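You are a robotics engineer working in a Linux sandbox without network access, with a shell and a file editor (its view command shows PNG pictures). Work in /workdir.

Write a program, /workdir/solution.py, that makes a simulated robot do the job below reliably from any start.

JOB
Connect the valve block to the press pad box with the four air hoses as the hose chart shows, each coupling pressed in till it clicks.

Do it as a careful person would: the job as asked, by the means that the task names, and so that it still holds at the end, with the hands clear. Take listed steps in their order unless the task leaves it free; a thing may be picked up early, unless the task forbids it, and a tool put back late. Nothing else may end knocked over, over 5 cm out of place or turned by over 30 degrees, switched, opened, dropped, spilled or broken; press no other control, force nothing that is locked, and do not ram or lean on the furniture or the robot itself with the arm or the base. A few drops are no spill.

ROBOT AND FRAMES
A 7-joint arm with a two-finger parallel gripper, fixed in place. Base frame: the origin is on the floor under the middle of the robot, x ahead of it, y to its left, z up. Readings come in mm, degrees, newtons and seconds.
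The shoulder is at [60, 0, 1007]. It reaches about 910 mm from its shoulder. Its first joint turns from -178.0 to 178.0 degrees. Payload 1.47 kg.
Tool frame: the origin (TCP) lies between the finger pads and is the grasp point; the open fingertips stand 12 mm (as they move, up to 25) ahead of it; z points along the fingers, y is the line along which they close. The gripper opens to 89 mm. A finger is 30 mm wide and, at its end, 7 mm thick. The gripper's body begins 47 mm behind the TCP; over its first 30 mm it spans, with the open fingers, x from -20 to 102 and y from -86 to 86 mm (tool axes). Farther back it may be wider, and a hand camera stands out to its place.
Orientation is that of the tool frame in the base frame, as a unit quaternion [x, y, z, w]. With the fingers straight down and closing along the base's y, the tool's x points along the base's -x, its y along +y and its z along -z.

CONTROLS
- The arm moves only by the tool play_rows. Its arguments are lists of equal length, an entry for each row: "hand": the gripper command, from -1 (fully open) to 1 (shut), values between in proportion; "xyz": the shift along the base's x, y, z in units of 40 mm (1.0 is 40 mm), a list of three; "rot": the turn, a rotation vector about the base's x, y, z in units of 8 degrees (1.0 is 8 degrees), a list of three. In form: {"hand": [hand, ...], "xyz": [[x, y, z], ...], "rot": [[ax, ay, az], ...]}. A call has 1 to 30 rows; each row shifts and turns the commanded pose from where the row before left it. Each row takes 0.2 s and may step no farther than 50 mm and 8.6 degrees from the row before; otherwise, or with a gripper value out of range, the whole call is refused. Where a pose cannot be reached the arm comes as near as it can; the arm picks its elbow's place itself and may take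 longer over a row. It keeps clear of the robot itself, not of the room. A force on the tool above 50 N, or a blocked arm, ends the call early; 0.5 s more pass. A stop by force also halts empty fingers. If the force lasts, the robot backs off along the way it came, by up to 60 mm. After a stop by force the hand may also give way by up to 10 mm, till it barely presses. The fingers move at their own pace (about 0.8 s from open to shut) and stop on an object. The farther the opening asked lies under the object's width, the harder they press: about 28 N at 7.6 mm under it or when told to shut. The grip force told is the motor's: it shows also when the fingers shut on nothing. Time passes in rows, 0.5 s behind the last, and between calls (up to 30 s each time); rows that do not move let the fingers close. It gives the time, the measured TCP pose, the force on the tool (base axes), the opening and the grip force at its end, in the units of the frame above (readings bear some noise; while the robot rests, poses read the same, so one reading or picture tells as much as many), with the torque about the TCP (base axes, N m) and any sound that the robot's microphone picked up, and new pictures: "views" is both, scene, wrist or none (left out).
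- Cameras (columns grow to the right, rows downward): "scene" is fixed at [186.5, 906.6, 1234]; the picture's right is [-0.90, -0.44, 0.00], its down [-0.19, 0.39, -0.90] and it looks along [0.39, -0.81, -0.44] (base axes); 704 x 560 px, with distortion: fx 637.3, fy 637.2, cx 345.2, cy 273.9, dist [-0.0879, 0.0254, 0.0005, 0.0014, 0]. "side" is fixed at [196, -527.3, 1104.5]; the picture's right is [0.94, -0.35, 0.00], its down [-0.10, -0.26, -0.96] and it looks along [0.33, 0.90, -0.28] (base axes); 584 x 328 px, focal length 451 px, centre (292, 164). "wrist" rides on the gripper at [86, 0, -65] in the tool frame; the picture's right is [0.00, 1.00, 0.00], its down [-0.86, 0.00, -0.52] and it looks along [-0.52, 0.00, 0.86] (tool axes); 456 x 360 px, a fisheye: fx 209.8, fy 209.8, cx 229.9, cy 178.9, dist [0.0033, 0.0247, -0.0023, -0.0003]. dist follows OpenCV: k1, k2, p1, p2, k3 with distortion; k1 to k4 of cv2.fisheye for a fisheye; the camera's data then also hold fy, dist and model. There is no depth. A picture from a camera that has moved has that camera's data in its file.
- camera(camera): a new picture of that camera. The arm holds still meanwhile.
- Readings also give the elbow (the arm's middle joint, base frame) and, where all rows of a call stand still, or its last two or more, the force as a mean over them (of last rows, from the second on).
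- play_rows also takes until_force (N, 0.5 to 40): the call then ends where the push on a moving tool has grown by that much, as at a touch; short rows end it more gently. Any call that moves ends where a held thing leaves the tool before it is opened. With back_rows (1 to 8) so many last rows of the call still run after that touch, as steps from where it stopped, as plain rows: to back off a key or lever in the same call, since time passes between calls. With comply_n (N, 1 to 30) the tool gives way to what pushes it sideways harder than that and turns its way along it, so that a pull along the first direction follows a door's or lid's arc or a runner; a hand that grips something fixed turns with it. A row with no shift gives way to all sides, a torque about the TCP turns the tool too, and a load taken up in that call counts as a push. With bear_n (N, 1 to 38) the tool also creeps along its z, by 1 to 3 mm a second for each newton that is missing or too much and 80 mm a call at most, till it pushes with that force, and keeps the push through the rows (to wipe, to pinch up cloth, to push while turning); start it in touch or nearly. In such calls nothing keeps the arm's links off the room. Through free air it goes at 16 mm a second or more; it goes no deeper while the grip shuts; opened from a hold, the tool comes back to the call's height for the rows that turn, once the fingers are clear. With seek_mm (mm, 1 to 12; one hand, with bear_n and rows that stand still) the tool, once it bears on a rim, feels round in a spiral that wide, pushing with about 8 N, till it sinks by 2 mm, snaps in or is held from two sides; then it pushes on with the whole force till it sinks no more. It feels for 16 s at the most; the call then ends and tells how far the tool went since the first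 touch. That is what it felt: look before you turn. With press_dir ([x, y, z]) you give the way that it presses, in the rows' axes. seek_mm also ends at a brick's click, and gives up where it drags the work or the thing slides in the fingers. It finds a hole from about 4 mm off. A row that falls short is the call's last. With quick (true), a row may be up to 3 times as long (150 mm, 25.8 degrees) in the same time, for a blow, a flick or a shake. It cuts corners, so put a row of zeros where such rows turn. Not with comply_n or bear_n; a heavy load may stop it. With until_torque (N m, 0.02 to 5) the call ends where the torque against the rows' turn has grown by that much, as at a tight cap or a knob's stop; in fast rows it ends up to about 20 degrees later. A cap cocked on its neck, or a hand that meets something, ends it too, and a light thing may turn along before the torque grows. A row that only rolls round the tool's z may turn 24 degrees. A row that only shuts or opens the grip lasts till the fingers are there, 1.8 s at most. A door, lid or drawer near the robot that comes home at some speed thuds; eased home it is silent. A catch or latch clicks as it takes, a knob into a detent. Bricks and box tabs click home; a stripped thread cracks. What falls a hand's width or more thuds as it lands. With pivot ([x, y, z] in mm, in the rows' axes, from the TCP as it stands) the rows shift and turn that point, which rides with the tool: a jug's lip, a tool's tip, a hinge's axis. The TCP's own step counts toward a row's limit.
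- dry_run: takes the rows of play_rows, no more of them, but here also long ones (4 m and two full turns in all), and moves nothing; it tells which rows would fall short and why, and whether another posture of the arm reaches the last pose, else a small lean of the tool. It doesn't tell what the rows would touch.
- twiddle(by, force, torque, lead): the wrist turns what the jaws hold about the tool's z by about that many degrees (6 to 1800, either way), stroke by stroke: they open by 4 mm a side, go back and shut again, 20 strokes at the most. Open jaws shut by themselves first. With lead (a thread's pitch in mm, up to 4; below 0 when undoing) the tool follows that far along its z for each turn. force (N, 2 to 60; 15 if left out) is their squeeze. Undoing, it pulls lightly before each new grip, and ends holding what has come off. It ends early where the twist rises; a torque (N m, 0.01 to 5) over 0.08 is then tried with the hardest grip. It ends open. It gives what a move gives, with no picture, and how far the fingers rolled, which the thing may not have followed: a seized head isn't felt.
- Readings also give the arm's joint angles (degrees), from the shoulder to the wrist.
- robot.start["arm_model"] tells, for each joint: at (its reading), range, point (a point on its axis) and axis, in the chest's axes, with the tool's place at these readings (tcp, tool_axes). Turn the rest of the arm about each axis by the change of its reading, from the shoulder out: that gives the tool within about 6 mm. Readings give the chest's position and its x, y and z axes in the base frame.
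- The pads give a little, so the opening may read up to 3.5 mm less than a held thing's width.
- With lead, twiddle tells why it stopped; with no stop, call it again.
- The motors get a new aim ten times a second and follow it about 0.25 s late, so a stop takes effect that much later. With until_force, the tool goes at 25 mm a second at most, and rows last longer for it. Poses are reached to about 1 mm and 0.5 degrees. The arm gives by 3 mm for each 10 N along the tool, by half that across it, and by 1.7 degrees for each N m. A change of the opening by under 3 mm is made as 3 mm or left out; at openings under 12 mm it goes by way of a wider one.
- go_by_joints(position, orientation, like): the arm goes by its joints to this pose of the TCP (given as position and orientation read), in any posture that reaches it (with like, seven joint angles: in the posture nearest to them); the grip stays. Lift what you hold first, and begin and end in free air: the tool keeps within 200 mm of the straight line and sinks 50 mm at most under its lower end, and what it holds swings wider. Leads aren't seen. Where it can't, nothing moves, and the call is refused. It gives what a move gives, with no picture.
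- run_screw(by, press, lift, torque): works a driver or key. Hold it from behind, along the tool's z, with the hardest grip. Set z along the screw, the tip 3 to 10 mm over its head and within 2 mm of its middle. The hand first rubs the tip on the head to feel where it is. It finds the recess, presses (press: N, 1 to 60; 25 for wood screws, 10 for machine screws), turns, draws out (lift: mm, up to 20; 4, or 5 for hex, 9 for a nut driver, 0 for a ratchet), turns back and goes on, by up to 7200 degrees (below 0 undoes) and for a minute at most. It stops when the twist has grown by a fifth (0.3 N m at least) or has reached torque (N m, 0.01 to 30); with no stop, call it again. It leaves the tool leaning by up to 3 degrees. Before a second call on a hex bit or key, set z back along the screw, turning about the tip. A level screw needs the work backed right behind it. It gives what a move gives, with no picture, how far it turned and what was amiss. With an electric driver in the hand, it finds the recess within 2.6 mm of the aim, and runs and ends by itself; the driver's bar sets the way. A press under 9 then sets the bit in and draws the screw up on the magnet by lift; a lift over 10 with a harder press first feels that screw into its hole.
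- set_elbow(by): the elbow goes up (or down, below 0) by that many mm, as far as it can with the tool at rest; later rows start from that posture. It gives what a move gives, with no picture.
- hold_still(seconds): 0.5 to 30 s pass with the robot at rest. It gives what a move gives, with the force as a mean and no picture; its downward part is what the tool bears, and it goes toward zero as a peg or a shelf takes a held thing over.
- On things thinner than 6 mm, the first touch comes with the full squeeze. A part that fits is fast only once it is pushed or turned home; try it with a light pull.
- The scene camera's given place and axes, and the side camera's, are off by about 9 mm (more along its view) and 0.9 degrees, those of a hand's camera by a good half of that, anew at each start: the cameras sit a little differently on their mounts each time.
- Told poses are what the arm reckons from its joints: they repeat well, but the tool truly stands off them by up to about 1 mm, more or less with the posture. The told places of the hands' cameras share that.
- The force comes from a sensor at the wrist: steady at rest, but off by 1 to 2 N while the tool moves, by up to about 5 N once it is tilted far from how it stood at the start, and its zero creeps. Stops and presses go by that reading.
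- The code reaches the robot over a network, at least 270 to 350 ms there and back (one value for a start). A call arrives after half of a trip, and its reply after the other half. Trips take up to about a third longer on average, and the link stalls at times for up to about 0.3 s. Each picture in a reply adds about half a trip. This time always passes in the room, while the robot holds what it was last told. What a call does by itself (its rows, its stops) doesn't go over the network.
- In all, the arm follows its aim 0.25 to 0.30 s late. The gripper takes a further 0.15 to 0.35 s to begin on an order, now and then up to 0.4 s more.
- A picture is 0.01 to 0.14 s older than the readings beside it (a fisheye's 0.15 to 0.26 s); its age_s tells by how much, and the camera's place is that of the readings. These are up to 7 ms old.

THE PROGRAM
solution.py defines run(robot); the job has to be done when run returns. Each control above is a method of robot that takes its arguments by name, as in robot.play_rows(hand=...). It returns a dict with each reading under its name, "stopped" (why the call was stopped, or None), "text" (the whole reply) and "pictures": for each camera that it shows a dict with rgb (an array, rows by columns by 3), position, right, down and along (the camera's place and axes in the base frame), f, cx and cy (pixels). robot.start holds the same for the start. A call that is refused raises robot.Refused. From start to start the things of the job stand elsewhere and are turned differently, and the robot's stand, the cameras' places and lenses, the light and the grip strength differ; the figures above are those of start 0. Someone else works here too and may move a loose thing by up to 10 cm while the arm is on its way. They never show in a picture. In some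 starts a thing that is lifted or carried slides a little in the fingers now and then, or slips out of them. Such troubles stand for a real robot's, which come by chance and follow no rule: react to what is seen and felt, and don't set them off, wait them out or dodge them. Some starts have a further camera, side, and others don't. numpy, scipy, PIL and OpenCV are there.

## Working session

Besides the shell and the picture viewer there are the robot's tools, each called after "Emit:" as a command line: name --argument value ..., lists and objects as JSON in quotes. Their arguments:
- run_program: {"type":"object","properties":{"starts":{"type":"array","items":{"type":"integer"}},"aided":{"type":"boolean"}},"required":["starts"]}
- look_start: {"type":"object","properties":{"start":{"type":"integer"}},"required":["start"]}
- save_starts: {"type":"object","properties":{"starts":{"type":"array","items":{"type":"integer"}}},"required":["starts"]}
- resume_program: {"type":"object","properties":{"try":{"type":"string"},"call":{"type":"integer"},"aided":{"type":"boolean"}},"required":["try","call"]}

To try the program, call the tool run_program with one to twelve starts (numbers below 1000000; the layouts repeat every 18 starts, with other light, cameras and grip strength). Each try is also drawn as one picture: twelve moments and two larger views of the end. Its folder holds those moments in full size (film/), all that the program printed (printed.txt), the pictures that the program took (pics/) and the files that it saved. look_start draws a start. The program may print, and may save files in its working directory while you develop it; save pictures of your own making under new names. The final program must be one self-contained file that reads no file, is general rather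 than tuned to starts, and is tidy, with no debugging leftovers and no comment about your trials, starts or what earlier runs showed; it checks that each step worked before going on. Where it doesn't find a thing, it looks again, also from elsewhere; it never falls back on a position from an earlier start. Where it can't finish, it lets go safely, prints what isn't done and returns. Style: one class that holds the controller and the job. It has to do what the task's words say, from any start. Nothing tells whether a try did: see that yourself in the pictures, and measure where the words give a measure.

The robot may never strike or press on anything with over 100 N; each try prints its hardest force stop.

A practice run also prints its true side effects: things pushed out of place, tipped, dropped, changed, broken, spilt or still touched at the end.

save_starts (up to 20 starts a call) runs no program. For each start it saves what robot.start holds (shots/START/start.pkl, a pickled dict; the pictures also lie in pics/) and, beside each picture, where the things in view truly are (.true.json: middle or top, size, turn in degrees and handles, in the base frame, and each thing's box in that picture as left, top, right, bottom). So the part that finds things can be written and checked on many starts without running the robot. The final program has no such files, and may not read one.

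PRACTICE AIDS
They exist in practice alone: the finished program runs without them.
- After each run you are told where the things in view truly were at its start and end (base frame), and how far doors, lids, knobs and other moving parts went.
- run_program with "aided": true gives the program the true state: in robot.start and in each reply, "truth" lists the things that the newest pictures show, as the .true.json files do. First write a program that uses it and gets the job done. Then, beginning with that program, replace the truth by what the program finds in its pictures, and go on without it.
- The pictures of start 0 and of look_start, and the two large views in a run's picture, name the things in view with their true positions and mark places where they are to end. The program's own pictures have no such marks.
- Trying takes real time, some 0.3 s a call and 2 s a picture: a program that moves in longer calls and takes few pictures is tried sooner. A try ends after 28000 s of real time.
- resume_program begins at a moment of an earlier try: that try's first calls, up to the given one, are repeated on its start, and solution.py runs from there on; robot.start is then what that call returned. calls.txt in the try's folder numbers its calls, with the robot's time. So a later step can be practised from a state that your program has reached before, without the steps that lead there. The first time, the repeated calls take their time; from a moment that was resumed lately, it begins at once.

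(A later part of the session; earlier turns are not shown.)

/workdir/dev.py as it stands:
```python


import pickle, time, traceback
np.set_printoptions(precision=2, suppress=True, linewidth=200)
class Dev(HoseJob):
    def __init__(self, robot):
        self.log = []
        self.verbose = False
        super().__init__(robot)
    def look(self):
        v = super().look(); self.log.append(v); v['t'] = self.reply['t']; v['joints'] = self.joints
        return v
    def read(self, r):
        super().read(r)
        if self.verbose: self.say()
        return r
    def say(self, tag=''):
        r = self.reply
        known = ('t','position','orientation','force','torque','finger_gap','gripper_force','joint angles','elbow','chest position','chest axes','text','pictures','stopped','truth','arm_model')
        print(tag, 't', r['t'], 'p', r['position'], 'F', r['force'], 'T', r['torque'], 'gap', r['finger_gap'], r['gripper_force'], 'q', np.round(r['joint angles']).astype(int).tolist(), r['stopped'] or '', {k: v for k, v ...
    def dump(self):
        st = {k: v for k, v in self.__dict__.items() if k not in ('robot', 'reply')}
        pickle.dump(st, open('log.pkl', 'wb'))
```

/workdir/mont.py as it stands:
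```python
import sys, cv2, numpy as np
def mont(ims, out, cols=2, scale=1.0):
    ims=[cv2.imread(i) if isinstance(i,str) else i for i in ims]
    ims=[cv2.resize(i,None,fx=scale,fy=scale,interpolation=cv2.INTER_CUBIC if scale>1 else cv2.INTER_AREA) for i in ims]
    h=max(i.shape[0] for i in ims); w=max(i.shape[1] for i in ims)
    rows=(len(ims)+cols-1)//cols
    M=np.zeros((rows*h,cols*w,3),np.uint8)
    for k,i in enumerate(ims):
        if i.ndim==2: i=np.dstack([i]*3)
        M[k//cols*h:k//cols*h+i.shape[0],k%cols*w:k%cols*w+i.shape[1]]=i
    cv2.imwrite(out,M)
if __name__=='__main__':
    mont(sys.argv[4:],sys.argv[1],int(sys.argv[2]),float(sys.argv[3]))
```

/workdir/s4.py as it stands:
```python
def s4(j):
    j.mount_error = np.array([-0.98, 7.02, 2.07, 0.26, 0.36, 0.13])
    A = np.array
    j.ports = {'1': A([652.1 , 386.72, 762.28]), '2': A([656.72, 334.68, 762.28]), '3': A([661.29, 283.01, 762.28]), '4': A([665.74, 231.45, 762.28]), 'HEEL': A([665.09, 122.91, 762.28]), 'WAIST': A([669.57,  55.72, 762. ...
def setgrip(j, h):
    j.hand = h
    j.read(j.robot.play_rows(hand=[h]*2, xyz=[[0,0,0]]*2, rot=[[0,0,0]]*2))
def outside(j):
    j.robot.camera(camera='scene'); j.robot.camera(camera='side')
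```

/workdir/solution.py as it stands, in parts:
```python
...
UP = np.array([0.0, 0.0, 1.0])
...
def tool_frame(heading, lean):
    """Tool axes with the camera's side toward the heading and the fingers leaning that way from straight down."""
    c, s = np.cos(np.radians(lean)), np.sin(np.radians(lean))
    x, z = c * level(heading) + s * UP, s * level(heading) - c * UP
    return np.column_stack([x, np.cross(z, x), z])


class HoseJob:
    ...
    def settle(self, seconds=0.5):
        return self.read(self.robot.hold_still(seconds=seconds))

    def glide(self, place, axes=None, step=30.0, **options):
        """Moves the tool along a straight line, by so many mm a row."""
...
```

View /workdir/v/a.png

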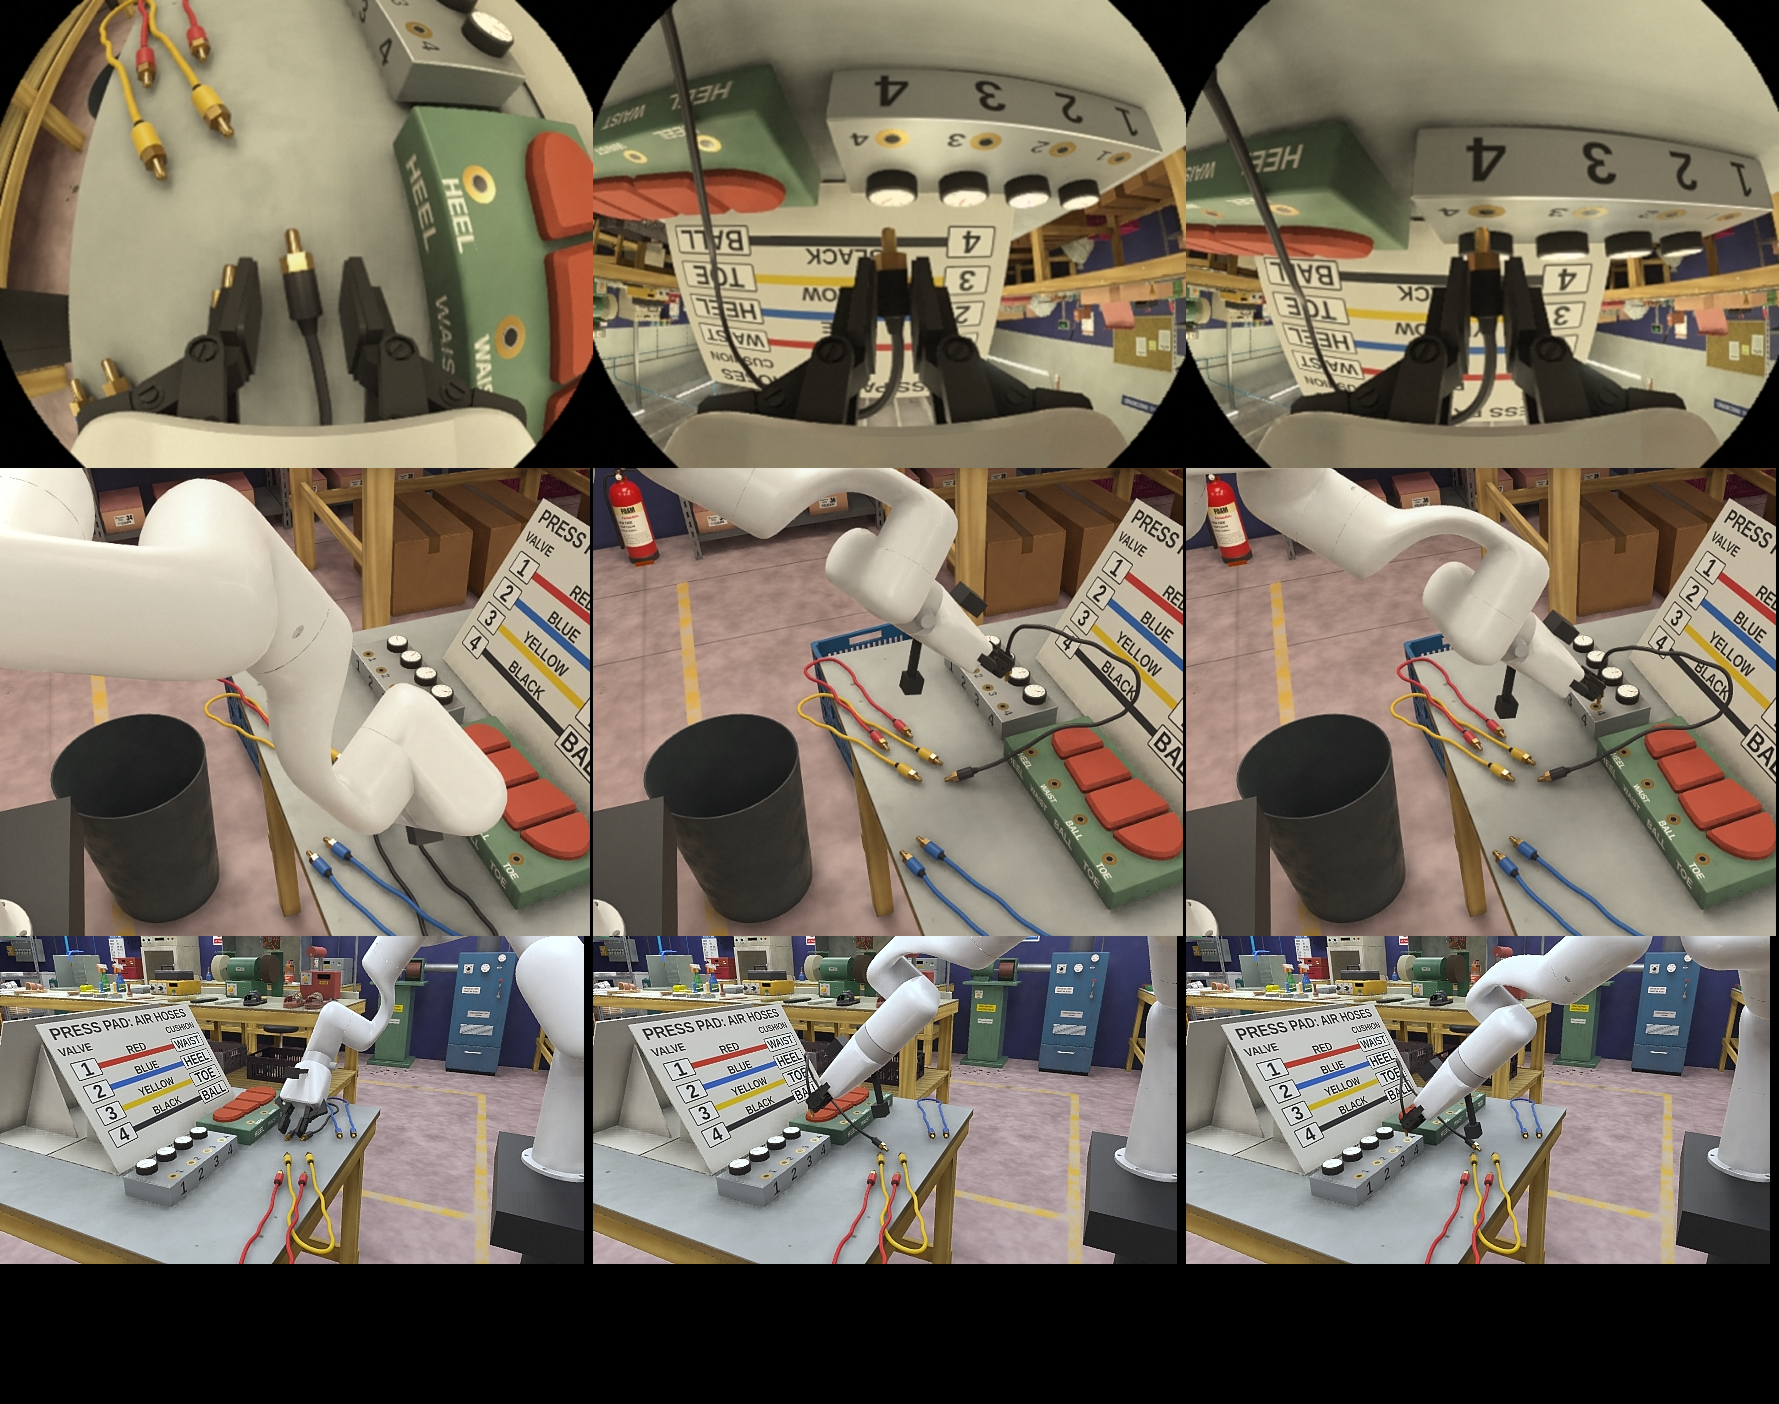

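```bash
cd /workdir; sed -i "s/and not k.startswith('joints allow')}/and not k.startswith(('joints allow','stopped','mean force'))}/; s/r\['stopped'\] or ''/(r['stopped'] or '')[:70]/" dev.py; cat > exp.py <<'EOF'
def tr(j, name='black coupling'):
    r = j.robot.camera(camera='side')
    for t in r['truth']:
        if t['name'] == name: print('   ', t)
def run(robot):
    j = Dev(robot); s4(j); j.hand = 1
    j.verbose = True
    try:
        tr(j)
        R1 = tool_frame(185, -45)
        j.glide(j.place + [-1.5, 1.0, 0], R1)
        j.glide(j.place - UP * 26, step=2, until_force=4); j.settle()
        for k in range(10):
            j.read(robot.play_rows(hand=[1], xyz=[[0, 0, -1.5 / 40]], rot=[[0, 0, 0]]))
            if j.force[2] > 36: break
        j.look(); tr(j)
        print(j.reply['text'])
        j.glide(j.place + UP * 1); j.settle()
        j.glide(j.place + UP * 1); j.settle()
        setgrip(j, 0.3); j.look()
        j.glide(j.place - R1[:, 2] * 80); j.look(); j.robot.camera(camera='scene'); tr(j)
    finally:
        j.dump()
EOF
cat src/*.py dev.py s4.py exp.py > solution.py
```

```text
(no output)
```

Emit:
resume_program --try "005_start4" --call 33 --aided true

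```text
start 4: the program ran to its end; ended at 70 s after 29 calls; force stops 0; side effects: none; picture: runs/006_start4/film.png
truly, at the start (base frame, mm): red air hose middle [452.0, 394.0, 729.0]; red coupling middle [476.0, 247.0, 732.0], turned -50.0 degrees; red coupling middle [516.0, 264.0, 732.0], turned 21.0 degrees; blue air hose middle [539.0, -113.0, 730.0]; blue coupling middle [460.0, 9.0, 732.0], turned 21.0 degrees; blue coupling middle [489.0, 26.0, 732.0], turned 6.0 degrees; yellow air hose middle [443.0, 304.0, 726.0]; yellow coupling middle [499.0, 168.0, 732.0], turned -145.0 degrees; yellow coupling middle [537.0, 190.0, 731.0], turned -149.0 degrees; black air hose middle [578.0, -63.0, 727.0]; black coupling middle [550.0, 73.0, 732.0], turned -10.0 degrees; black coupling middle [584.0, 89.0, 732.0], turned 177.0 degrees; press pad box middle [720.0, 25.0, 749.0], turned -86.0 degrees; valve block middle [689.0, 311.0, 750.0], turned -85.0 degrees
truly, at the end (base frame, mm): red air hose middle [452.0, 394.0, 729.0]; red coupling middle [476.0, 247.0, 732.0], turned -50.0 degrees; red coupling middle [516.0, 264.0, 732.0], turned 21.0 degrees; blue air hose middle [540.0, -113.0, 727.0]; blue coupling middle [461.0, 10.0, 732.0], turned 105.0 degrees; blue coupling middle [490.0, 26.0, 732.0], turned 47.0 degrees; yellow air hose middle [443.0, 304.0, 726.0]; yellow coupling middle [499.0, 168.0, 732.0], turned -146.0 degrees; yellow coupling middle [537.0, 190.0, 731.0], turned -149.0 degrees; black air hose middle [714.0, 138.0, 827.0]; black coupling middle [567.0, 137.0, 735.0], turned 66.0 degrees; black coupling middle [668.0, 232.0, 780.0], turned 9.0 degrees; valve block middle [689.0, 311.0, 750.0], turned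 -85.0 degrees; press pad box middle [720.0, 25.0, 749.0], turned -86.0 degrees; hose chart middle [896.0, 171.0, 859.0], turned -88.0 degrees
, 799.3] F [-2.0, -0.1, 11.5] T [-0.08, 0.08, -0.08] gap 15.3 27.5 q [73, 60, -68, 115, -57, -31, -76]  
 t 54.1 p [645.6, 230.2, 799.0] F [-2.8, -0.5, 12.6] T [-0.08, 0.01, -0.06] gap 15.3 28.0 q [73, 61, -68, 115, -57, -31, -76]  
 t 55.1 p [645.5, 230.2, 798.9] F [-2.3, -0.5, 14.4] T [-0.07, -0.01, -0.07] gap 15.3 28.4 q [73, 61, -68, 115, -56, -31, -76]  
 t 56.4 p [645.5, 230.2, 798.9] F [-2.3, -0.3, 14.4] T [-0.09, -0.03, -0.08] gap 15.3 27.7 q [73, 61, -68, 115, -56, -31, -76]  
    {'name': 'black coupling', 'centre': [567.0, 137.0, 735.0], 'size': [15.0, 15.0, 49.0], 'yaw': 66.0, 'tilt': 70, 'foot_top_z': [717.0, 753.0]}
    {'name': 'black coupling', 'centre': [668.0, 232.0, 781.0], 'size': [15.0, 15.0, 49.0], 'yaw': 9.0, 'tilt': 6, 'foot_top_z': [755.0, 806.0]}
t: 56.4
position: [645.5, 230.2, 798.9]
orientation: [-0.039, 0.919, 0.016, 0.392]
force: [-2.3, -0.3, 14.4]
mean force: [-2.29, -0.28, 14.38]
torque: [-0.09, -0.03, -0.08]
finger_gap: 15.3
gripper_force: 27.7
joint angles: [73.0, 61.0, -68.0, 115.3, -56.1, -31.3, -76.4]
elbow: [184.2, 240.0, 1132.0]
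chest position: [-0.2, -0.1, 1007.0]
chest axes: [[1.0, 0.0, 0.0003], [0.0, 1.0, 0.0001], [-0.0003, -0.0001, 1.0]]
 t 58.4 p [645.5, 230.2, 798.8] F [-1.8, -0.2, 12.9] T [-0.06, -0.09, -0.07] gap 15.3 28.0 q [73, 61, -68, 115, -56, -31, -76]  
 t 59.7 p [645.5, 230.2, 798.8] F [-1.7, -0.1, 13.0] T [-0.08, -0.06, -0.07] gap 15.3 27.7 q [73, 61, -68, 115, -56, -31, -76]  
 t 60.7 p [645.5, 230.2, 798.8] F [-1.1, 0.0, 11.5] T [-0.06, -0.06, -0.07] gap 15.3 27.6 q [73, 61, -68, 115, -56, -31, -76]  
 t 62.0 p [645.5, 230.2, 798.9] F [-1.1, 0.0, 11.5] T [-0.07, -0.03, -0.07] gap 15.3 27.6 q [73, 61, -68, 115, -56, -31, -76]  
 t 64.3 p [645.5, 230.3, 798.9] F [0.2, 0.6, 1.9] T [-0.08, 0.22, -0.06] gap 31.3 0.1 q [73, 61, -68, 115, -56, -31, -77]  
 t 65.6 p [645.5, 230.2, 798.8] F [0.2, 0.7, 1.7] T [-0.08, 0.2, -0.07] gap 31.3 0.0 q [73, 61, -68, 115, -56, -31, -77]  
 t 67.5 p [587.5, 225.6, 848.7] F [0.3, 0.4, 1.8] T [-0.06, 0.23, -0.04] gap 31.3 0.0 q [86, 49, -76, 128, -63, -29, -77]  
 t 68.8 p [587.4, 226.0, 848.4] F [0.2, 0.7, 1.7] T [-0.09, 0.2, -0.07] gap 31.3 0.1 q [86, 49, -76, 128, -63, -29, -77]  
    {'name': 'black coupling', 'centre': [567.0, 137.0, 735.0], 'size': [15.0, 15.0, 49.0], 'yaw': 66.0, 'tilt': 70, 'foot_top_z': [717.0, 753.0]}
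    {'name': 'black coupling', 'centre': [668.0, 232.0, 780.0], 'size': [15.0, 15.0, 49.0], 'yaw': 9.0, 'tilt': 6, 'foot_top_z': [755.0, 806.0]}
```

```bash
cd /workdir; head -14 runs/006_start4/printed.txt | cut -c1-200; P=runs/006_start4/pics; python3 -c "
import glob,cv2
from mont import mont
w=sorted(glob.glob('$P/*wrist.png')); s=sorted(glob.glob('$P/*scene.png')); d=sorted(glob.glob('$P/*side.png'))
rs=lambda f,k:cv2.resize(f,None,fx=k,fy=k,interpolation=cv2.INTER_CUBIC)
mont([rs(cv2.imread(w[-2])[150:300,160:310],3),rs(cv2.imread(w[-1]),1.25),rs(cv2.imread(s[-1])[120:345,330:600],2)],'v/a.png',3)
"
```

```text
    {'name': 'black coupling', 'centre': [567.0, 137.0, 735.0], 'size': [15.0, 15.0, 49.0], 'yaw': 68.0, 'tilt': 70, 'foot_top_z': [717.0, 753.0]}
    {'name': 'black coupling', 'centre': [668.0, 230.0, 794.0], 'size': [15.0, 15.0, 49.0], 'yaw': 7.0, 'tilt': 4, 'foot_top_z': [769.0, 819.0]}
 t 41.3 p [643.5, 231.0, 813.2] F [0.2, 0.3, 1.4] T [-0.02, 0.22, -0.02] gap 15.6 28.1 q [72, 56, -67, 114, -63, -29, -74]  
 t 43.5 p [643.7, 230.9, 804.7] F [0.0, 0.5, 1.3] T [-0.05, 0.2, -0.06] gap 15.6 28.5 q [72, 58, -67, 115, -60, -30, -75] stopped in row 7: the force on the tool changed by as much as was aske 
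 t 44.8 p [643.8, 230.9, 805.0] F [0.1, 0.6, 1.5] T [-0.06, 0.22, -0.06] gap 15.6 28.2 q [72, 58, -67, 115, -60, -30, -75]  
 t 45.8 p [643.8, 230.9, 804.4] F [-0.1, 0.4, 2.5] T [-0.05, 0.22, -0.05] gap 15.6 28.2 q [72, 58, -67, 115, -60, -30, -75]  
 t 46.9 p [644.1, 231.1, 803.8] F [-0.7, 0.5, 4.7] T [-0.06, 0.18, -0.06] gap 15.6 28.4 q [72, 58, -67, 115, -60, -30, -75]  
 t 47.9 p [644.1, 231.0, 802.9] F [-0.6, 0.7, 5.3] T [-0.06, 0.15, -0.06] gap 15.6 28.2 q [72, 59, -67, 115, -59, -30, -75]  
 t 48.9 p [644.5, 231.0, 802.1] F [-1.3, 0.3, 7.3] T [-0.07, 0.11, -0.07] gap 15.6 28.3 q [72, 59, -67, 115, -59, -30, -76]  
 t 50.0 p [644.4, 231.0, 802.0] F [-0.7, 0.3, 7.6] T [-0.07, 0.1, -0.07] gap 15.6 27.7 q [73, 59, -68, 115, -58, -30, -76]  
 t 51.0 p [644.7, 230.7, 800.1] F [0.2, 0.3, 7.4] T [-0.06, 0.08, -0.07] gap 15.3 28.1 q [73, 60, -68, 115, -58, -31, -76]  
 t 52.0 p [644.8, 230.6, 799.8] F [-0.7, 0.1, 8.5] T [-0.07, 0.08, -0.07] gap 15.3 27.7 q [73, 60, -68, 115, -58, -31, -76]  
 t 53.0 p [645.2, 230.3, 799.3] F [-2.0, -0.1, 11.5] T [-0.08, 0.08, -0.08] gap 15.3 27.5 q [73, 60, -68, 115, -57, -31, -76]  
 t 54.1 p [645.6, 230.2, 799.0] F [-2.8, -0.5, 12.6] T [-0.08, 0.01, -0.06] gap 15.3 28.0 q [73, 61, -68, 115, -57, -31, -76]  
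```

View /workdir/v/a.png

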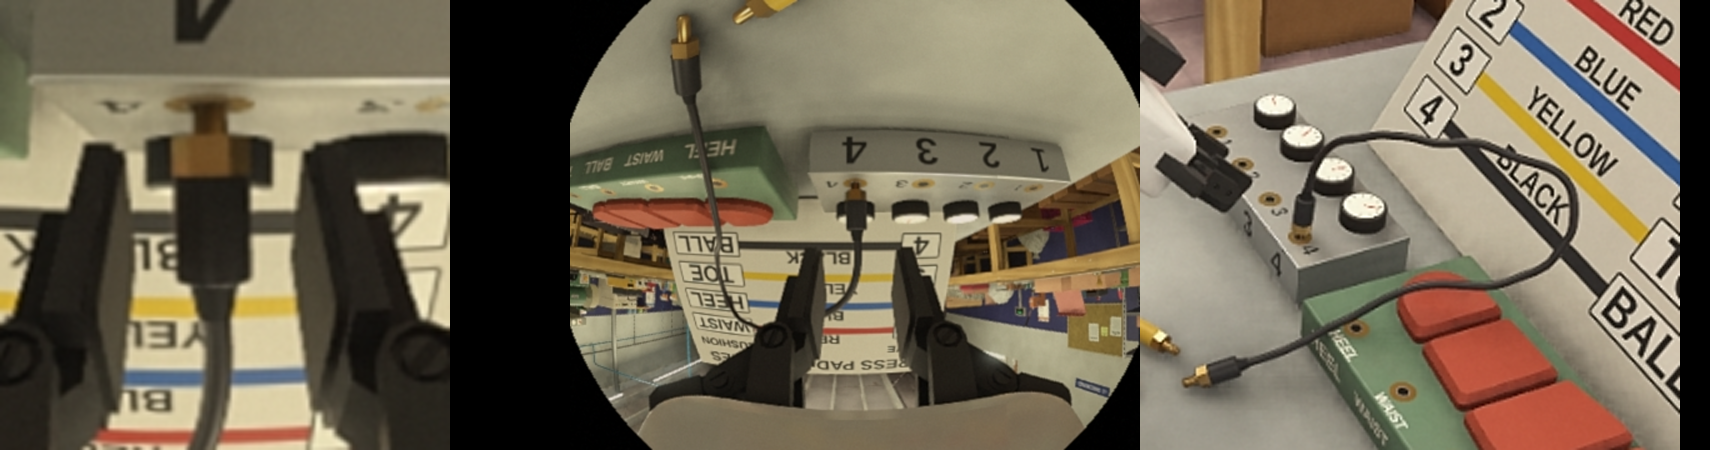

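```bash
cd /workdir; sed -i "s/'gap', r\['finger_gap'\], r\['gripper_force'\], 'q', np.round(r\['joint angles'\]).astype(int).tolist()/'gap', r['finger_gap'], 'hl', round(heading_of(self.axes[:,1]) + 90, 1), round(float(np.degrees(np.arcsin(self.axes[2,0]))), 1), round(float(np.degrees(np.arcsin(self.axes[2,1]))), 1)/" dev.py; cat > exp.py <<'EOF'
def tr(j, name='black coupling'):
    r = j.robot.camera(camera='side')
    for t in r['truth']:
        if t['name'] == name and t['centre'][2]>750: print('   ', t)
Z=lambda n:dict(hand=[1]*n, xyz=[[0,0,0]]*n, rot=[[0,0,0]]*n)
def run(robot):
    j = Dev(robot); s4(j); j.hand = 1
    j.verbose = True
    try:
        R1 = tool_frame(185, -45)
        j.glide(j.place + [-1.5, 1.0, -6], R1)
        for f in (8, 15, 22, 29, 36):
            j.read(robot.play_rows(**Z(8), bear_n=f, press_dir=[0,0,-1]))
        print(j.reply['text'])
        j.look(); tr(j)
        j.settle(2)
        for k in range(8):
            j.read(robot.play_rows(hand=[1], xyz=[[0, 0, 4 / 40]], rot=[[0, 0, 0]]))
            if j.force[2] < -1: break
        tr(j)
        setgrip(j, 0.3); j.look()
        j.glide(j.place - R1[:, 2] * 80); j.look(); j.robot.camera(camera='scene'); tr(j)
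    finally:
        j.dump()
EOF
cat src/*.py dev.py s4.py exp.py > solution.py
```

```text
(no output)
```

Emit:
resume_program --try "005_start4" --call 33 --aided true

```text
start 4: the program ran to its end; ended at 74 s after 26 calls; force stops 0; side effects: none; picture: runs/007_start4/film.png
truly, at the start (base frame, mm): red air hose middle [452.0, 394.0, 729.0]; red coupling middle [476.0, 247.0, 732.0], turned -50.0 degrees; red coupling middle [516.0, 264.0, 732.0], turned 21.0 degrees; blue air hose middle [539.0, -113.0, 730.0]; blue coupling middle [460.0, 9.0, 732.0], turned 21.0 degrees; blue coupling middle [489.0, 26.0, 732.0], turned 6.0 degrees; yellow air hose middle [443.0, 304.0, 726.0]; yellow coupling middle [499.0, 168.0, 732.0], turned -145.0 degrees; yellow coupling middle [537.0, 190.0, 731.0], turned -149.0 degrees; black air hose middle [578.0, -63.0, 727.0]; black coupling middle [550.0, 73.0, 732.0], turned -10.0 degrees; black coupling middle [584.0, 89.0, 732.0], turned 177.0 degrees; press pad box middle [720.0, 25.0, 749.0], turned -86.0 degrees; valve block middle [689.0, 311.0, 750.0], turned -85.0 degrees
truly, at the end (base frame, mm): red air hose middle [452.0, 394.0, 729.0]; red coupling middle [476.0, 247.0, 732.0], turned -50.0 degrees; red coupling middle [516.0, 264.0, 732.0], turned 21.0 degrees; blue air hose middle [540.0, -113.0, 727.0]; blue coupling middle [461.0, 10.0, 732.0], turned 105.0 degrees; blue coupling middle [490.0, 26.0, 732.0], turned 47.0 degrees; yellow air hose middle [443.0, 304.0, 726.0]; yellow coupling middle [499.0, 168.0, 732.0], turned -146.0 degrees; yellow coupling middle [537.0, 190.0, 731.0], turned -149.0 degrees; black air hose middle [713.0, 135.0, 827.0]; black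 coupling middle [567.0, 137.0, 735.0], turned 67.0 degrees; black coupling middle [667.0, 231.0, 781.0], turned 13.0 degrees; valve block middle [688.0, 311.0, 750.0], turned -85.0 degrees; press pad box middle [720.0, 25.0, 749.0], turned -86.0 degrees; hose chart middle [896.0, 171.0, 859.0], turned -88.0 degrees
0.1  
 t 50.6 p [646.3, 229.8, 796.1] F [-7.2, -2.4, 27.9] T [-0.09, -0.28, -0.09] gap 15.3 hl 184.7 -47.2 0.1  
 t 53.0 p [647.1, 229.7, 793.5] F [-8.8, -2.4, 34.6] T [-0.1, -0.39, -0.1] gap 15.3 hl 184.7 -47.8 0.2  
t: 53.0
position: [647.1, 229.7, 793.5]
orientation: [-0.037, 0.914, 0.018, 0.405]
force: [-8.8, -2.4, 34.6]
mean force: [-8.99, -2.52, 33.11]
torque: [-0.1, -0.39, -0.1]
finger_gap: 15.3
gripper_force: 28.6
joint angles: [74.3, 64.8, -69.2, 116.2, -50.5, -33.6, -77.8]
elbow: [181.0, 249.9, 1115.1]
joints allow a turn about the tool's z of: [360.0, -150.0]
chest position: [-0.9, -0.3, 1007.1]
chest axes: [[1.0, 0.0, 0.0009], [0.0, 1.0, 0.0003], [-0.0009, -0.0003, 1.0]]
 t 54.4 p [647.1, 229.7, 793.4] F [-8.9, -2.7, 34.7] T [-0.06, -0.4, -0.07] gap 15.3 hl 184.7 -47.8 0.2  
    {'name': 'black coupling', 'centre': [668.0, 231.0, 780.0], 'size': [15.0, 15.0, 49.0], 'yaw': 12.0, 'tilt': 6, 'foot_top_z': [755.0, 806.0]}
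 t 58.1 p [647.2, 229.8, 793.2] F [-8.9, -2.5, 34.6] T [-0.09, -0.4, -0.09] gap 15.3 hl 184.7 -47.8 0.2  
 t 59.1 p [647.2, 229.8, 793.2] F [-6.4, -2.4, 28.9] T [-0.08, -0.4, -0.07] gap 15.3 hl 184.7 -47.4 0.1  
 t 60.1 p [647.3, 229.8, 793.3] F [-3.2, -1.9, 22.8] T [-0.09, -0.33, -0.08] gap 15.3 hl 184.8 -47.2 0.0  
 t 61.2 p [647.4, 229.9, 793.4] F [-0.9, -1.2, 17.2] T [-0.07, -0.25, -0.06] gap 15.3 hl 184.7 -46.8 -0.0  
 t 62.2 p [647.4, 229.9, 793.5] F [2.0, -0.2, 11.0] T [-0.05, -0.19, -0.07] gap 15.3 hl 184.7 -46.5 -0.0  
 t 63.2 p [647.5, 230.0, 793.6] F [5.0, 0.0, 5.3] T [-0.06, -0.11, -0.09] gap 15.3 hl 184.8 -46.1 -0.2  
 t 64.3 p [647.3, 230.0, 793.8] F [8.0, 0.6, -0.2] T [-0.07, -0.04, -0.08] gap 15.3 hl 184.8 -45.7 -0.3  
 t 65.3 p [646.0, 230.0, 794.3] F [7.3, 0.8, -3.6] T [-0.04, 0.05, -0.06] gap 15.3 hl 185.0 -45.4 -0.3  
    {'name': 'black coupling', 'centre': [666.0, 231.0, 781.0], 'size': [15.0, 15.0, 49.0], 'yaw': 13.0, 'tilt': 3, 'foot_top_z': [756.0, 806.0]}
 t 68.0 p [646.1, 230.1, 794.3] F [0.1, 0.7, 1.9] T [-0.08, 0.2, -0.07] gap 31.3 hl 185.0 -45.4 -0.3  
 t 69.4 p [646.1, 230.0, 794.3] F [0.2, 0.6, 1.9] T [-0.07, 0.22, -0.06] gap 31.3 hl 185.0 -45.4 -0.3  
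 t 71.3 p [587.1, 225.8, 854.0] F [0.4, 0.5, 1.9] T [-0.07, 0.22, -0.05] gap 31.3 hl 184.8 -45.1 -0.0  
 t 72.7 p [587.2, 225.7, 853.8] F [0.2, 0.7, 1.8] T [-0.08, 0.21, -0.07] gap 31.3 hl 185.0 -45.0 0.0  
    {'name': 'black coupling', 'centre': [667.0, 231.0, 781.0], 'size': [15.0, 15.0, 49.0], 'yaw': 13.0, 'tilt': 4, 'foot_top_z': [756.0, 806.0]}
```

```bash
cd /workdir; head -26 runs/007_start4/printed.txt | cut -c1-250
```

```text
 t 40.9 p [643.7, 230.5, 806.8] F [0.3, 0.8, 1.6] T [-0.08, 0.24, -0.08] gap 15.6 hl 184.9 -45.2 -0.2  
 t 43.3 p [644.4, 230.9, 802.3] F [-1.2, 0.1, 6.8] T [-0.05, 0.13, -0.05] gap 15.6 hl 184.9 -45.5 -0.1  
 t 45.7 p [645.4, 230.6, 799.0] F [-2.6, -0.4, 14.3] T [-0.1, 0.02, -0.09] gap 15.3 hl 184.8 -46.1 -0.1  
 t 48.2 p [645.4, 230.5, 798.7] F [-6.4, -1.5, 21.3] T [-0.11, -0.17, -0.08] gap 15.3 hl 184.8 -46.7 0.1  
 t 50.6 p [646.3, 229.8, 796.1] F [-7.2, -2.4, 27.9] T [-0.09, -0.28, -0.09] gap 15.3 hl 184.7 -47.2 0.1  
 t 53.0 p [647.1, 229.7, 793.5] F [-8.8, -2.4, 34.6] T [-0.1, -0.39, -0.1] gap 15.3 hl 184.7 -47.8 0.2  
t: 53.0
position: [647.1, 229.7, 793.5]
orientation: [-0.037, 0.914, 0.018, 0.405]
force: [-8.8, -2.4, 34.6]
mean force: [-8.99, -2.52, 33.11]
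torque: [-0.1, -0.39, -0.1]
finger_gap: 15.3
gripper_force: 28.6
joint angles: [74.3, 64.8, -69.2, 116.2, -50.5, -33.6, -77.8]
elbow: [181.0, 249.9, 1115.1]
joints allow a turn about the tool's z of: [360.0, -150.0]
chest position: [-0.9, -0.3, 1007.1]
chest axes: [[1.0, 0.0, 0.0009], [0.0, 1.0, 0.0003], [-0.0009, -0.0003, 1.0]]
 t 54.4 p [647.1, 229.7, 793.4] F [-8.9, -2.7, 34.7] T [-0.06, -0.4, -0.07] gap 15.3 hl 184.7 -47.8 0.2  
    {'name': 'black coupling', 'centre': [668.0, 231.0, 780.0], 'size': [15.0, 15.0, 49.0], 'yaw': 12.0, 'tilt': 6, 'foot_top_z': [755.0, 806.0]}
 t 58.1 p [647.2, 229.8, 793.2] F [-8.9, -2.5, 34.6] T [-0.09, -0.4, -0.09] gap 15.3 hl 184.7 -47.8 0.2  
 t 59.1 p [647.2, 229.8, 793.2] F [-6.4, -2.4, 28.9] T [-0.08, -0.4, -0.07] gap 15.3 hl 184.7 -47.4 0.1  
 t 60.1 p [647.3, 229.8, 793.3] F [-3.2, -1.9, 22.8] T [-0.09, -0.33, -0.08] gap 15.3 hl 184.8 -47.2 0.0  
 t 61.2 p [647.4, 229.9, 793.4] F [-0.9, -1.2, 17.2] T [-0.07, -0.25, -0.06] gap 15.3 hl 184.7 -46.8 -0.0  
 t 62.2 p [647.4, 229.9, 793.5] F [2.0, -0.2, 11.0] T [-0.05, -0.19, -0.07] gap 15.3 hl 184.7 -46.5 -0.0  
```

```bash
cd /workdir; cat > exp.py <<'EOF'
def tr(j, name='black coupling'):
    r = j.robot.camera(camera='side')
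    for t in r['truth']:
        if t['name'] == name and t['centre'][2]>750: print('   ', t['centre'], t['yaw'], t['tilt'])
Z=lambda n:dict(hand=[1]*n, xyz=[[0,0,0]]*n, rot=[[0,0,0]]*n)
def run(robot):
    j = Dev(robot); s4(j); j.hand = 1
    j.verbose = True
    try:
        R1 = tool_frame(185, -45)
        j.glide(j.place + [-1.5, 1.0, -6], R1)
        d = [-0.3, -0.12, -0.95]
        j.read(robot.play_rows(**Z(8), bear_n=6, press_dir=d))
        for f in (10, 14, 18, 22):
            j.read(robot.play_rows(**Z(8), bear_n=f, press_dir=d)); tr(j)
            ang = np.arange(17) * np.pi / 4
            P = np.c_[np.cos(ang), np.sin(ang), 0 * ang] * 1.5
            P[0] = P[-1] = 0
            j.read(robot.play_rows(hand=[1]*16, xyz=(np.diff(P, axis=0) / 40).tolist(), rot=[[0,0,0]]*16, bear_n=f, press_dir=d)); tr(j)
        for k in range(8):
            j.read(robot.play_rows(hand=[1], xyz=[list(-np.array(d) * 4 / 40)], rot=[[0, 0, 0]]))
            if j.force[2] < -1: break
        setgrip(j, 0.3); j.look(); tr(j)
    finally:
        j.dump()
EOF
cat src/*.py dev.py s4.py exp.py > solution.py
```

```text
(no output)
```

Emit:
resume_program --try "005_start4" --call 33 --aided true

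```text
start 4: the program ran to its end; ended at 82 s after 27 calls; force stops 0; side effects: none; picture: runs/008_start4/film.png
truly, at the start (base frame, mm): red air hose middle [452.0, 394.0, 729.0]; red coupling middle [476.0, 247.0, 732.0], turned -50.0 degrees; red coupling middle [516.0, 264.0, 732.0], turned 21.0 degrees; blue air hose middle [539.0, -113.0, 730.0]; blue coupling middle [460.0, 9.0, 732.0], turned 21.0 degrees; blue coupling middle [489.0, 26.0, 732.0], turned 6.0 degrees; yellow air hose middle [443.0, 304.0, 726.0]; yellow coupling middle [499.0, 168.0, 732.0], turned -145.0 degrees; yellow coupling middle [537.0, 190.0, 731.0], turned -149.0 degrees; black air hose middle [578.0, -63.0, 727.0]; black coupling middle [550.0, 73.0, 732.0], turned -10.0 degrees; black coupling middle [584.0, 89.0, 732.0], turned 177.0 degrees; press pad box middle [720.0, 25.0, 749.0], turned -86.0 degrees; valve block middle [689.0, 311.0, 750.0], turned -85.0 degrees
truly, at the end (base frame, mm): red air hose middle [452.0, 394.0, 729.0]; red coupling middle [476.0, 247.0, 732.0], turned -50.0 degrees; red coupling middle [516.0, 264.0, 732.0], turned 21.0 degrees; blue air hose middle [540.0, -113.0, 727.0]; blue coupling middle [461.0, 10.0, 732.0], turned 105.0 degrees; blue coupling middle [490.0, 26.0, 732.0], turned 47.0 degrees; yellow air hose middle [443.0, 304.0, 726.0]; yellow coupling middle [499.0, 168.0, 732.0], turned -146.0 degrees; yellow coupling middle [537.0, 190.0, 731.0], turned -149.0 degrees; black air hose middle [707.0, 136.0, 830.0]; black coupling middle [567.0, 137.0, 735.0], turned 68.0 degrees; black coupling middle [665.0, 231.0, 775.0], turned 10.0 degrees; valve block middle [689.0, 311.0, 750.0], turned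 -85.0 degrees; press pad box middle [720.0, 25.0, 749.0], turned -86.0 degrees; hose chart middle [896.0, 171.0, 859.0], turned -88.0 degrees
 t 40.9 p [643.7, 230.5, 806.8] F [0.3, 0.8, 1.6] T [-0.08, 0.24, -0.08] gap 15.6 hl 184.9 -45.2 -0.2  
 t 43.3 p [642.4, 230.8, 803.5] F [-0.2, 1.6, 5.2] T [0.0, 0.13, -0.01] gap 15.6 hl 185.1 -45.3 -0.0  
 t 45.7 p [641.4, 230.4, 799.8] F [1.6, 2.1, 6.9] T [0.01, 0.02, -0.02] gap 15.6 hl 185.1 -45.8 0.1  
    [665.0, 232.0, 781.0] 7.0 2
 t 50.2 p [640.8, 229.5, 798.7] F [0.1, 1.4, 10.8] T [0.01, 0.02, -0.01] gap 15.3 hl 185.0 -45.8 0.0  
    [665.0, 231.0, 780.0] 7.0 3
 t 53.1 p [640.7, 229.4, 797.9] F [-0.3, 0.7, 14.1] T [-0.03, -0.07, -0.06] gap 15.3 hl 184.9 -46.3 0.0  
    [665.0, 231.0, 780.0] 7.0 3
 t 57.6 p [640.2, 229.3, 797.4] F [-0.7, 0.7, 14.7] T [-0.04, -0.08, -0.06] gap 15.3 hl 185.0 -46.3 0.1  
    [664.0, 231.0, 779.0] 7.0 4
 t 60.5 p [640.0, 229.2, 797.5] F [0.1, 1.2, 17.9] T [0.0, -0.11, -0.04] gap 15.3 hl 185.0 -46.6 0.2  
    [664.0, 231.0, 779.0] 8.0 4
 t 65.0 p [640.4, 228.7, 796.7] F [-0.2, 1.5, 18.1] T [0.0, -0.18, -0.05] gap 15.3 hl 185.0 -46.7 0.2  
    [664.0, 230.0, 779.0] 8.0 4
 t 67.9 p [640.4, 228.6, 796.4] F [-0.2, 1.4, 21.7] T [0.02, -0.25, -0.04] gap 15.3 hl 184.9 -47.1 0.3  
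    [664.0, 230.0, 778.0] 8.0 4
 t 72.4 p [641.1, 228.9, 791.9] F [6.7, 3.3, 20.1] T [-0.02, -0.24, 0.0] gap 15.3 hl 185.1 -47.2 0.3  {'heard': 'snap'}
    [665.0, 231.0, 775.0] 9.0 2
 t 73.9 p [641.1, 229.0, 792.0] F [6.0, 2.5, 15.4] T [0.01, -0.16, -0.03] gap 15.3 hl 185.0 -46.8 0.2  
 t 74.9 p [641.2, 229.1, 792.2] F [5.8, 1.9, 10.5] T [0.0, -0.07, -0.04] gap 15.3 hl 185.0 -46.3 0.1  
 t 76.0 p [641.2, 229.1, 792.3] F [5.3, 2.0, 6.6] T [0.0, 0.03, -0.05] gap 15.3 hl 185.0 -45.9 0.0  
 t 77.0 p [641.2, 229.1, 792.4] F [5.7, 2.7, 1.4] T [-0.02, 0.11, -0.06] gap 15.3 hl 184.9 -45.5 -0.1  
 t 78.0 p [641.3, 229.2, 792.6] F [5.6, 1.3, -3.7] T [-0.04, 0.23, -0.08] gap 15.3 hl 184.9 -45.0 -0.2  
 t 80.1 p [641.2, 229.1, 792.5] F [0.2, 0.7, 1.8] T [-0.09, 0.21, -0.07] gap 31.3 hl 185.0 -45.1 -0.1  
 t 81.5 p [641.3, 229.2, 792.6] F [0.1, 0.6, 2.0] T [-0.08, 0.22, -0.06] gap 31.3 hl 185.0 -45.1 -0.1  
    [665.0, 231.0, 775.0] 10.0 2
```

```bash
cd /workdir; head -14 runs/008_start4/printed.txt | cut -c1-250
```

```text
 t 40.9 p [643.7, 230.5, 806.8] F [0.3, 0.8, 1.6] T [-0.08, 0.24, -0.08] gap 15.6 hl 184.9 -45.2 -0.2  
 t 43.3 p [642.4, 230.8, 803.5] F [-0.2, 1.6, 5.2] T [0.0, 0.13, -0.01] gap 15.6 hl 185.1 -45.3 -0.0  
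 t 45.7 p [641.4, 230.4, 799.8] F [1.6, 2.1, 6.9] T [0.01, 0.02, -0.02] gap 15.6 hl 185.1 -45.8 0.1  
    [665.0, 232.0, 781.0] 7.0 2
 t 50.2 p [640.8, 229.5, 798.7] F [0.1, 1.4, 10.8] T [0.01, 0.02, -0.01] gap 15.3 hl 185.0 -45.8 0.0  
    [665.0, 231.0, 780.0] 7.0 3
 t 53.1 p [640.7, 229.4, 797.9] F [-0.3, 0.7, 14.1] T [-0.03, -0.07, -0.06] gap 15.3 hl 184.9 -46.3 0.0  
    [665.0, 231.0, 780.0] 7.0 3
 t 57.6 p [640.2, 229.3, 797.4] F [-0.7, 0.7, 14.7] T [-0.04, -0.08, -0.06] gap 15.3 hl 185.0 -46.3 0.1  
    [664.0, 231.0, 779.0] 7.0 4
 t 60.5 p [640.0, 229.2, 797.5] F [0.1, 1.2, 17.9] T [0.0, -0.11, -0.04] gap 15.3 hl 185.0 -46.6 0.2  
    [664.0, 231.0, 779.0] 8.0 4
 t 65.0 p [640.4, 228.7, 796.7] F [-0.2, 1.5, 18.1] T [0.0, -0.18, -0.05] gap 15.3 hl 185.0 -46.7 0.2  
    [664.0, 230.0, 779.0] 8.0 4
```

```bash
cd /workdir
cat > exp.py <<'EOF'
def tr(j, name='black coupling'):
    r = j.robot.camera(camera='side')
    for t in r['truth']:
        if t['name'] == name and t['centre'][2]>750: print('   ', t['centre'], t['yaw'], t['tilt'])
def run(robot):
    j = Dev(robot); s4(j); j.hand = 1
    Z=lambda n:dict(hand=[j.hand]*n, xyz=[[0,0,0]]*n, rot=[[0,0,0]]*n)
    j.verbose = True
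    try:
        R1 = tool_frame(185, -45)
        j.glide(j.place + [-1.5, 4.0, -6], R1)
        d = [-0.3, -0.12, -0.95]
        j.read(robot.play_rows(**Z(8), bear_n=5, press_dir=d)); tr(j)
        j.read(robot.play_rows(**Z(8), bear_n=10, press_dir=[0,0,-1], seek_mm=5)); print(j.reply['text'][:600]); tr(j)
        for k in range(8):
            j.read(robot.play_rows(hand=[1], xyz=[list(-np.array(d) * 3 / 40)], rot=[[0, 0, 0]]))
            if j.force[2] < 3: break
        setgrip(j, 0.5); tr(j)
        p = j.ports['4'] + UP * (6 + 30 + 3) - R1 @ [15, 0, 24]
        j.glide(p, R1, step=5)
        setgrip(j, 0.76); j.look(); tr(j)
        for f in (8, 15, 22, 29, 36):
            j.read(robot.play_rows(**Z(8), bear_n=f, press_dir=d))
        j.look(); tr(j)
        j.read(robot.play_rows(hand=[j.hand]*6, xyz=[list(-np.array(d) * 5 / 40)]*6, rot=[[0, 0, 0]]*6))
        setgrip(j, 0.4)
        j.glide([642.5, 229.5, 796], R1, step=5); setgrip(j, 1)
        for k in range(10):
            j.read(robot.play_rows(hand=[1], xyz=[list(-np.array(d) * 3 / 40)], rot=[[0, 0, 0]]))
        tr(j)
    finally:
        j.dump()
EOF
cat src/*.py dev.py s4.py exp.py > solution.py
```

```text
(no output)
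```

Emit:
resume_program --try "005_start4" --call 33 --aided true

```text
start 4: the program ran to its end; ended at 95 s after 36 calls; force stops 0; side effects: wj black hose b is still touched; picture: runs/009_start4/film.png
truly, at the start (base frame, mm): red air hose middle [452.0, 394.0, 729.0]; red coupling middle [476.0, 247.0, 732.0], turned -50.0 degrees; red coupling middle [516.0, 264.0, 732.0], turned 21.0 degrees; blue air hose middle [539.0, -113.0, 730.0]; blue coupling middle [460.0, 9.0, 732.0], turned 21.0 degrees; blue coupling middle [489.0, 26.0, 732.0], turned 6.0 degrees; yellow air hose middle [443.0, 304.0, 726.0]; yellow coupling middle [499.0, 168.0, 732.0], turned -145.0 degrees; yellow coupling middle [537.0, 190.0, 731.0], turned -149.0 degrees; black air hose middle [578.0, -63.0, 727.0]; black coupling middle [550.0, 73.0, 732.0], turned -10.0 degrees; black coupling middle [584.0, 89.0, 732.0], turned 177.0 degrees; press pad box middle [720.0, 25.0, 749.0], turned -86.0 degrees; valve block middle [689.0, 311.0, 750.0], turned -85.0 degrees
truly, at the end (base frame, mm): red air hose middle [452.0, 394.0, 729.0]; red coupling middle [476.0, 247.0, 732.0], turned -50.0 degrees; red coupling middle [516.0, 264.0, 732.0], turned 21.0 degrees; blue air hose middle [540.0, -113.0, 727.0]; blue coupling middle [461.0, 10.0, 732.0], turned 105.0 degrees; blue coupling middle [490.0, 26.0, 732.0], turned 47.0 degrees; yellow air hose middle [443.0, 304.0, 726.0]; yellow coupling middle [499.0, 168.0, 732.0], turned -146.0 degrees; yellow coupling middle [537.0, 190.0, 731.0], turned -149.0 degrees; black air hose middle [716.0, 140.0, 833.0]; black coupling middle [567.0, 138.0, 735.0], turned 67.0 degrees; black coupling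 middle [672.0, 237.0, 800.0], turned 14.0 degrees; valve block middle [692.0, 315.0, 764.0], turned -85.0 degrees; press pad box middle [720.0, 25.0, 749.0], turned -86.0 degrees; hose chart middle [896.0, 171.0, 859.0], turned -88.0 degrees
.4, 831.7] F [0.1, 0.7, 2.0] T [-0.1, 0.22, -0.08] gap 22.1 hl 185.1 -45.5 0.2  
 t 60.1 p [660.6, 231.2, 831.9] F [0.3, 0.2, 2.0] T [-0.07, 0.2, -0.07] gap 10.5 hl 185.1 -45.5 0.2  
 t 61.4 p [660.5, 231.2, 831.8] F [0.2, 0.3, 2.0] T [-0.09, 0.2, -0.07] gap 10.5 hl 185.1 -45.5 0.2  
    [667.0, 231.0, 781.0] 12.0 3
 t 64.7 p [658.0, 230.0, 825.3] F [0.4, 0.1, 7.6] T [-0.12, 0.18, -0.09] gap 10.5 hl 184.9 -46.0 0.2  
 t 67.2 p [656.9, 228.7, 823.6] F [0.2, 0.2, 15.3] T [-0.05, 0.08, -0.07] gap 10.5 hl 184.8 -46.5 0.4  
 t 69.6 p [655.8, 228.6, 822.1] F [0.0, 0.7, 23.0] T [-0.05, 0.03, -0.05] gap 10.5 hl 184.9 -47.0 0.4  
 t 72.0 p [654.6, 229.2, 818.2] F [1.4, 1.9, 29.5] T [-0.08, -0.02, -0.02] gap 10.9 hl 184.9 -47.5 0.6  {'heard': 'snap'}
 t 74.5 p [654.4, 229.0, 818.0] F [0.6, 2.6, 37.8] T [-0.07, -0.05, -0.02] gap 11.2 hl 184.9 -48.0 0.7  
 t 75.8 p [654.5, 229.0, 818.0] F [0.6, 2.6, 37.9] T [-0.07, -0.04, -0.03] gap 11.2 hl 184.9 -48.0 0.7  
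    [666.0, 230.0, 775.0] 13.0 2
 t 78.8 p [656.1, 229.5, 820.4] F [-0.1, 0.4, 1.6] T [-0.07, 0.22, -0.06] gap 10.5 hl 184.9 -45.5 -0.1  
 t 80.4 p [656.2, 229.7, 820.6] F [0.1, 0.6, 1.8] T [-0.07, 0.21, -0.07] gap 26.5 hl 184.9 -45.5 -0.1  
 t 82.4 p [643.3, 229.2, 795.8] F [0.3, 0.7, 2.1] T [-0.08, 0.25, -0.07] gap 26.5 hl 184.9 -45.1 0.2  
 t 84.2 p [643.4, 229.1, 796.0] F [0.9, -0.5, 2.3] T [-0.12, 0.18, -0.09] gap 15.3 hl 184.9 -45.1 0.1  
 t 85.3 p [643.6, 229.2, 796.1] F [1.4, -1.2, -3.8] T [-0.16, 0.26, -0.13] gap 15.3 hl 184.8 -44.8 -0.0  
 t 86.3 p [643.9, 229.5, 796.5] F [-0.4, -2.4, -8.9] T [-0.21, 0.48, -0.15] gap 15.3 hl 184.9 -44.3 -0.2  
 t 87.4 p [643.5, 229.8, 797.1] F [-0.5, -2.1, -10.9] T [-0.2, 0.53, -0.14] gap 15.3 hl 184.9 -44.1 -0.2  
 t 88.4 p [644.9, 230.2, 801.1] F [-0.8, -2.0, -10.4] T [-0.22, 0.56, -0.12] gap 15.3 hl 184.9 -44.2 -0.1  
 t 89.4 p [646.2, 232.0, 807.9] F [-0.3, -1.1, -11.0] T [-0.18, 0.54, -0.09] gap 15.3 hl 184.9 -44.4 -0.1  
 t 90.5 p [647.4, 232.4, 811.4] F [0.1, 1.4, -12.2] T [-0.16, 0.56, -0.05] gap 15.3 hl 185.1 -44.5 0.0  
 t 91.5 p [648.1, 233.2, 813.5] F [0.5, 1.7, -12.6] T [-0.21, 0.55, -0.06] gap 15.3 hl 185.1 -44.5 0.0  
 t 92.6 p [649.1, 233.8, 816.4] F [0.7, 2.9, -13.3] T [-0.23, 0.57, -0.02] gap 15.3 hl 185.1 -44.2 0.0  
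 t 93.6 p [649.6, 234.8, 818.8] F [0.6, 2.2, -12.9] T [-0.14, 0.53, 0.0] gap 15.3 hl 185.2 -44.7 0.1  
 t 94.6 p [650.9, 235.7, 821.9] F [1.0, 4.0, -13.9] T [-0.23, 0.6, 0.01] gap 15.3 hl 185.3 -44.7 0.0  
    [672.0, 237.0, 800.0] 14.0 6
```

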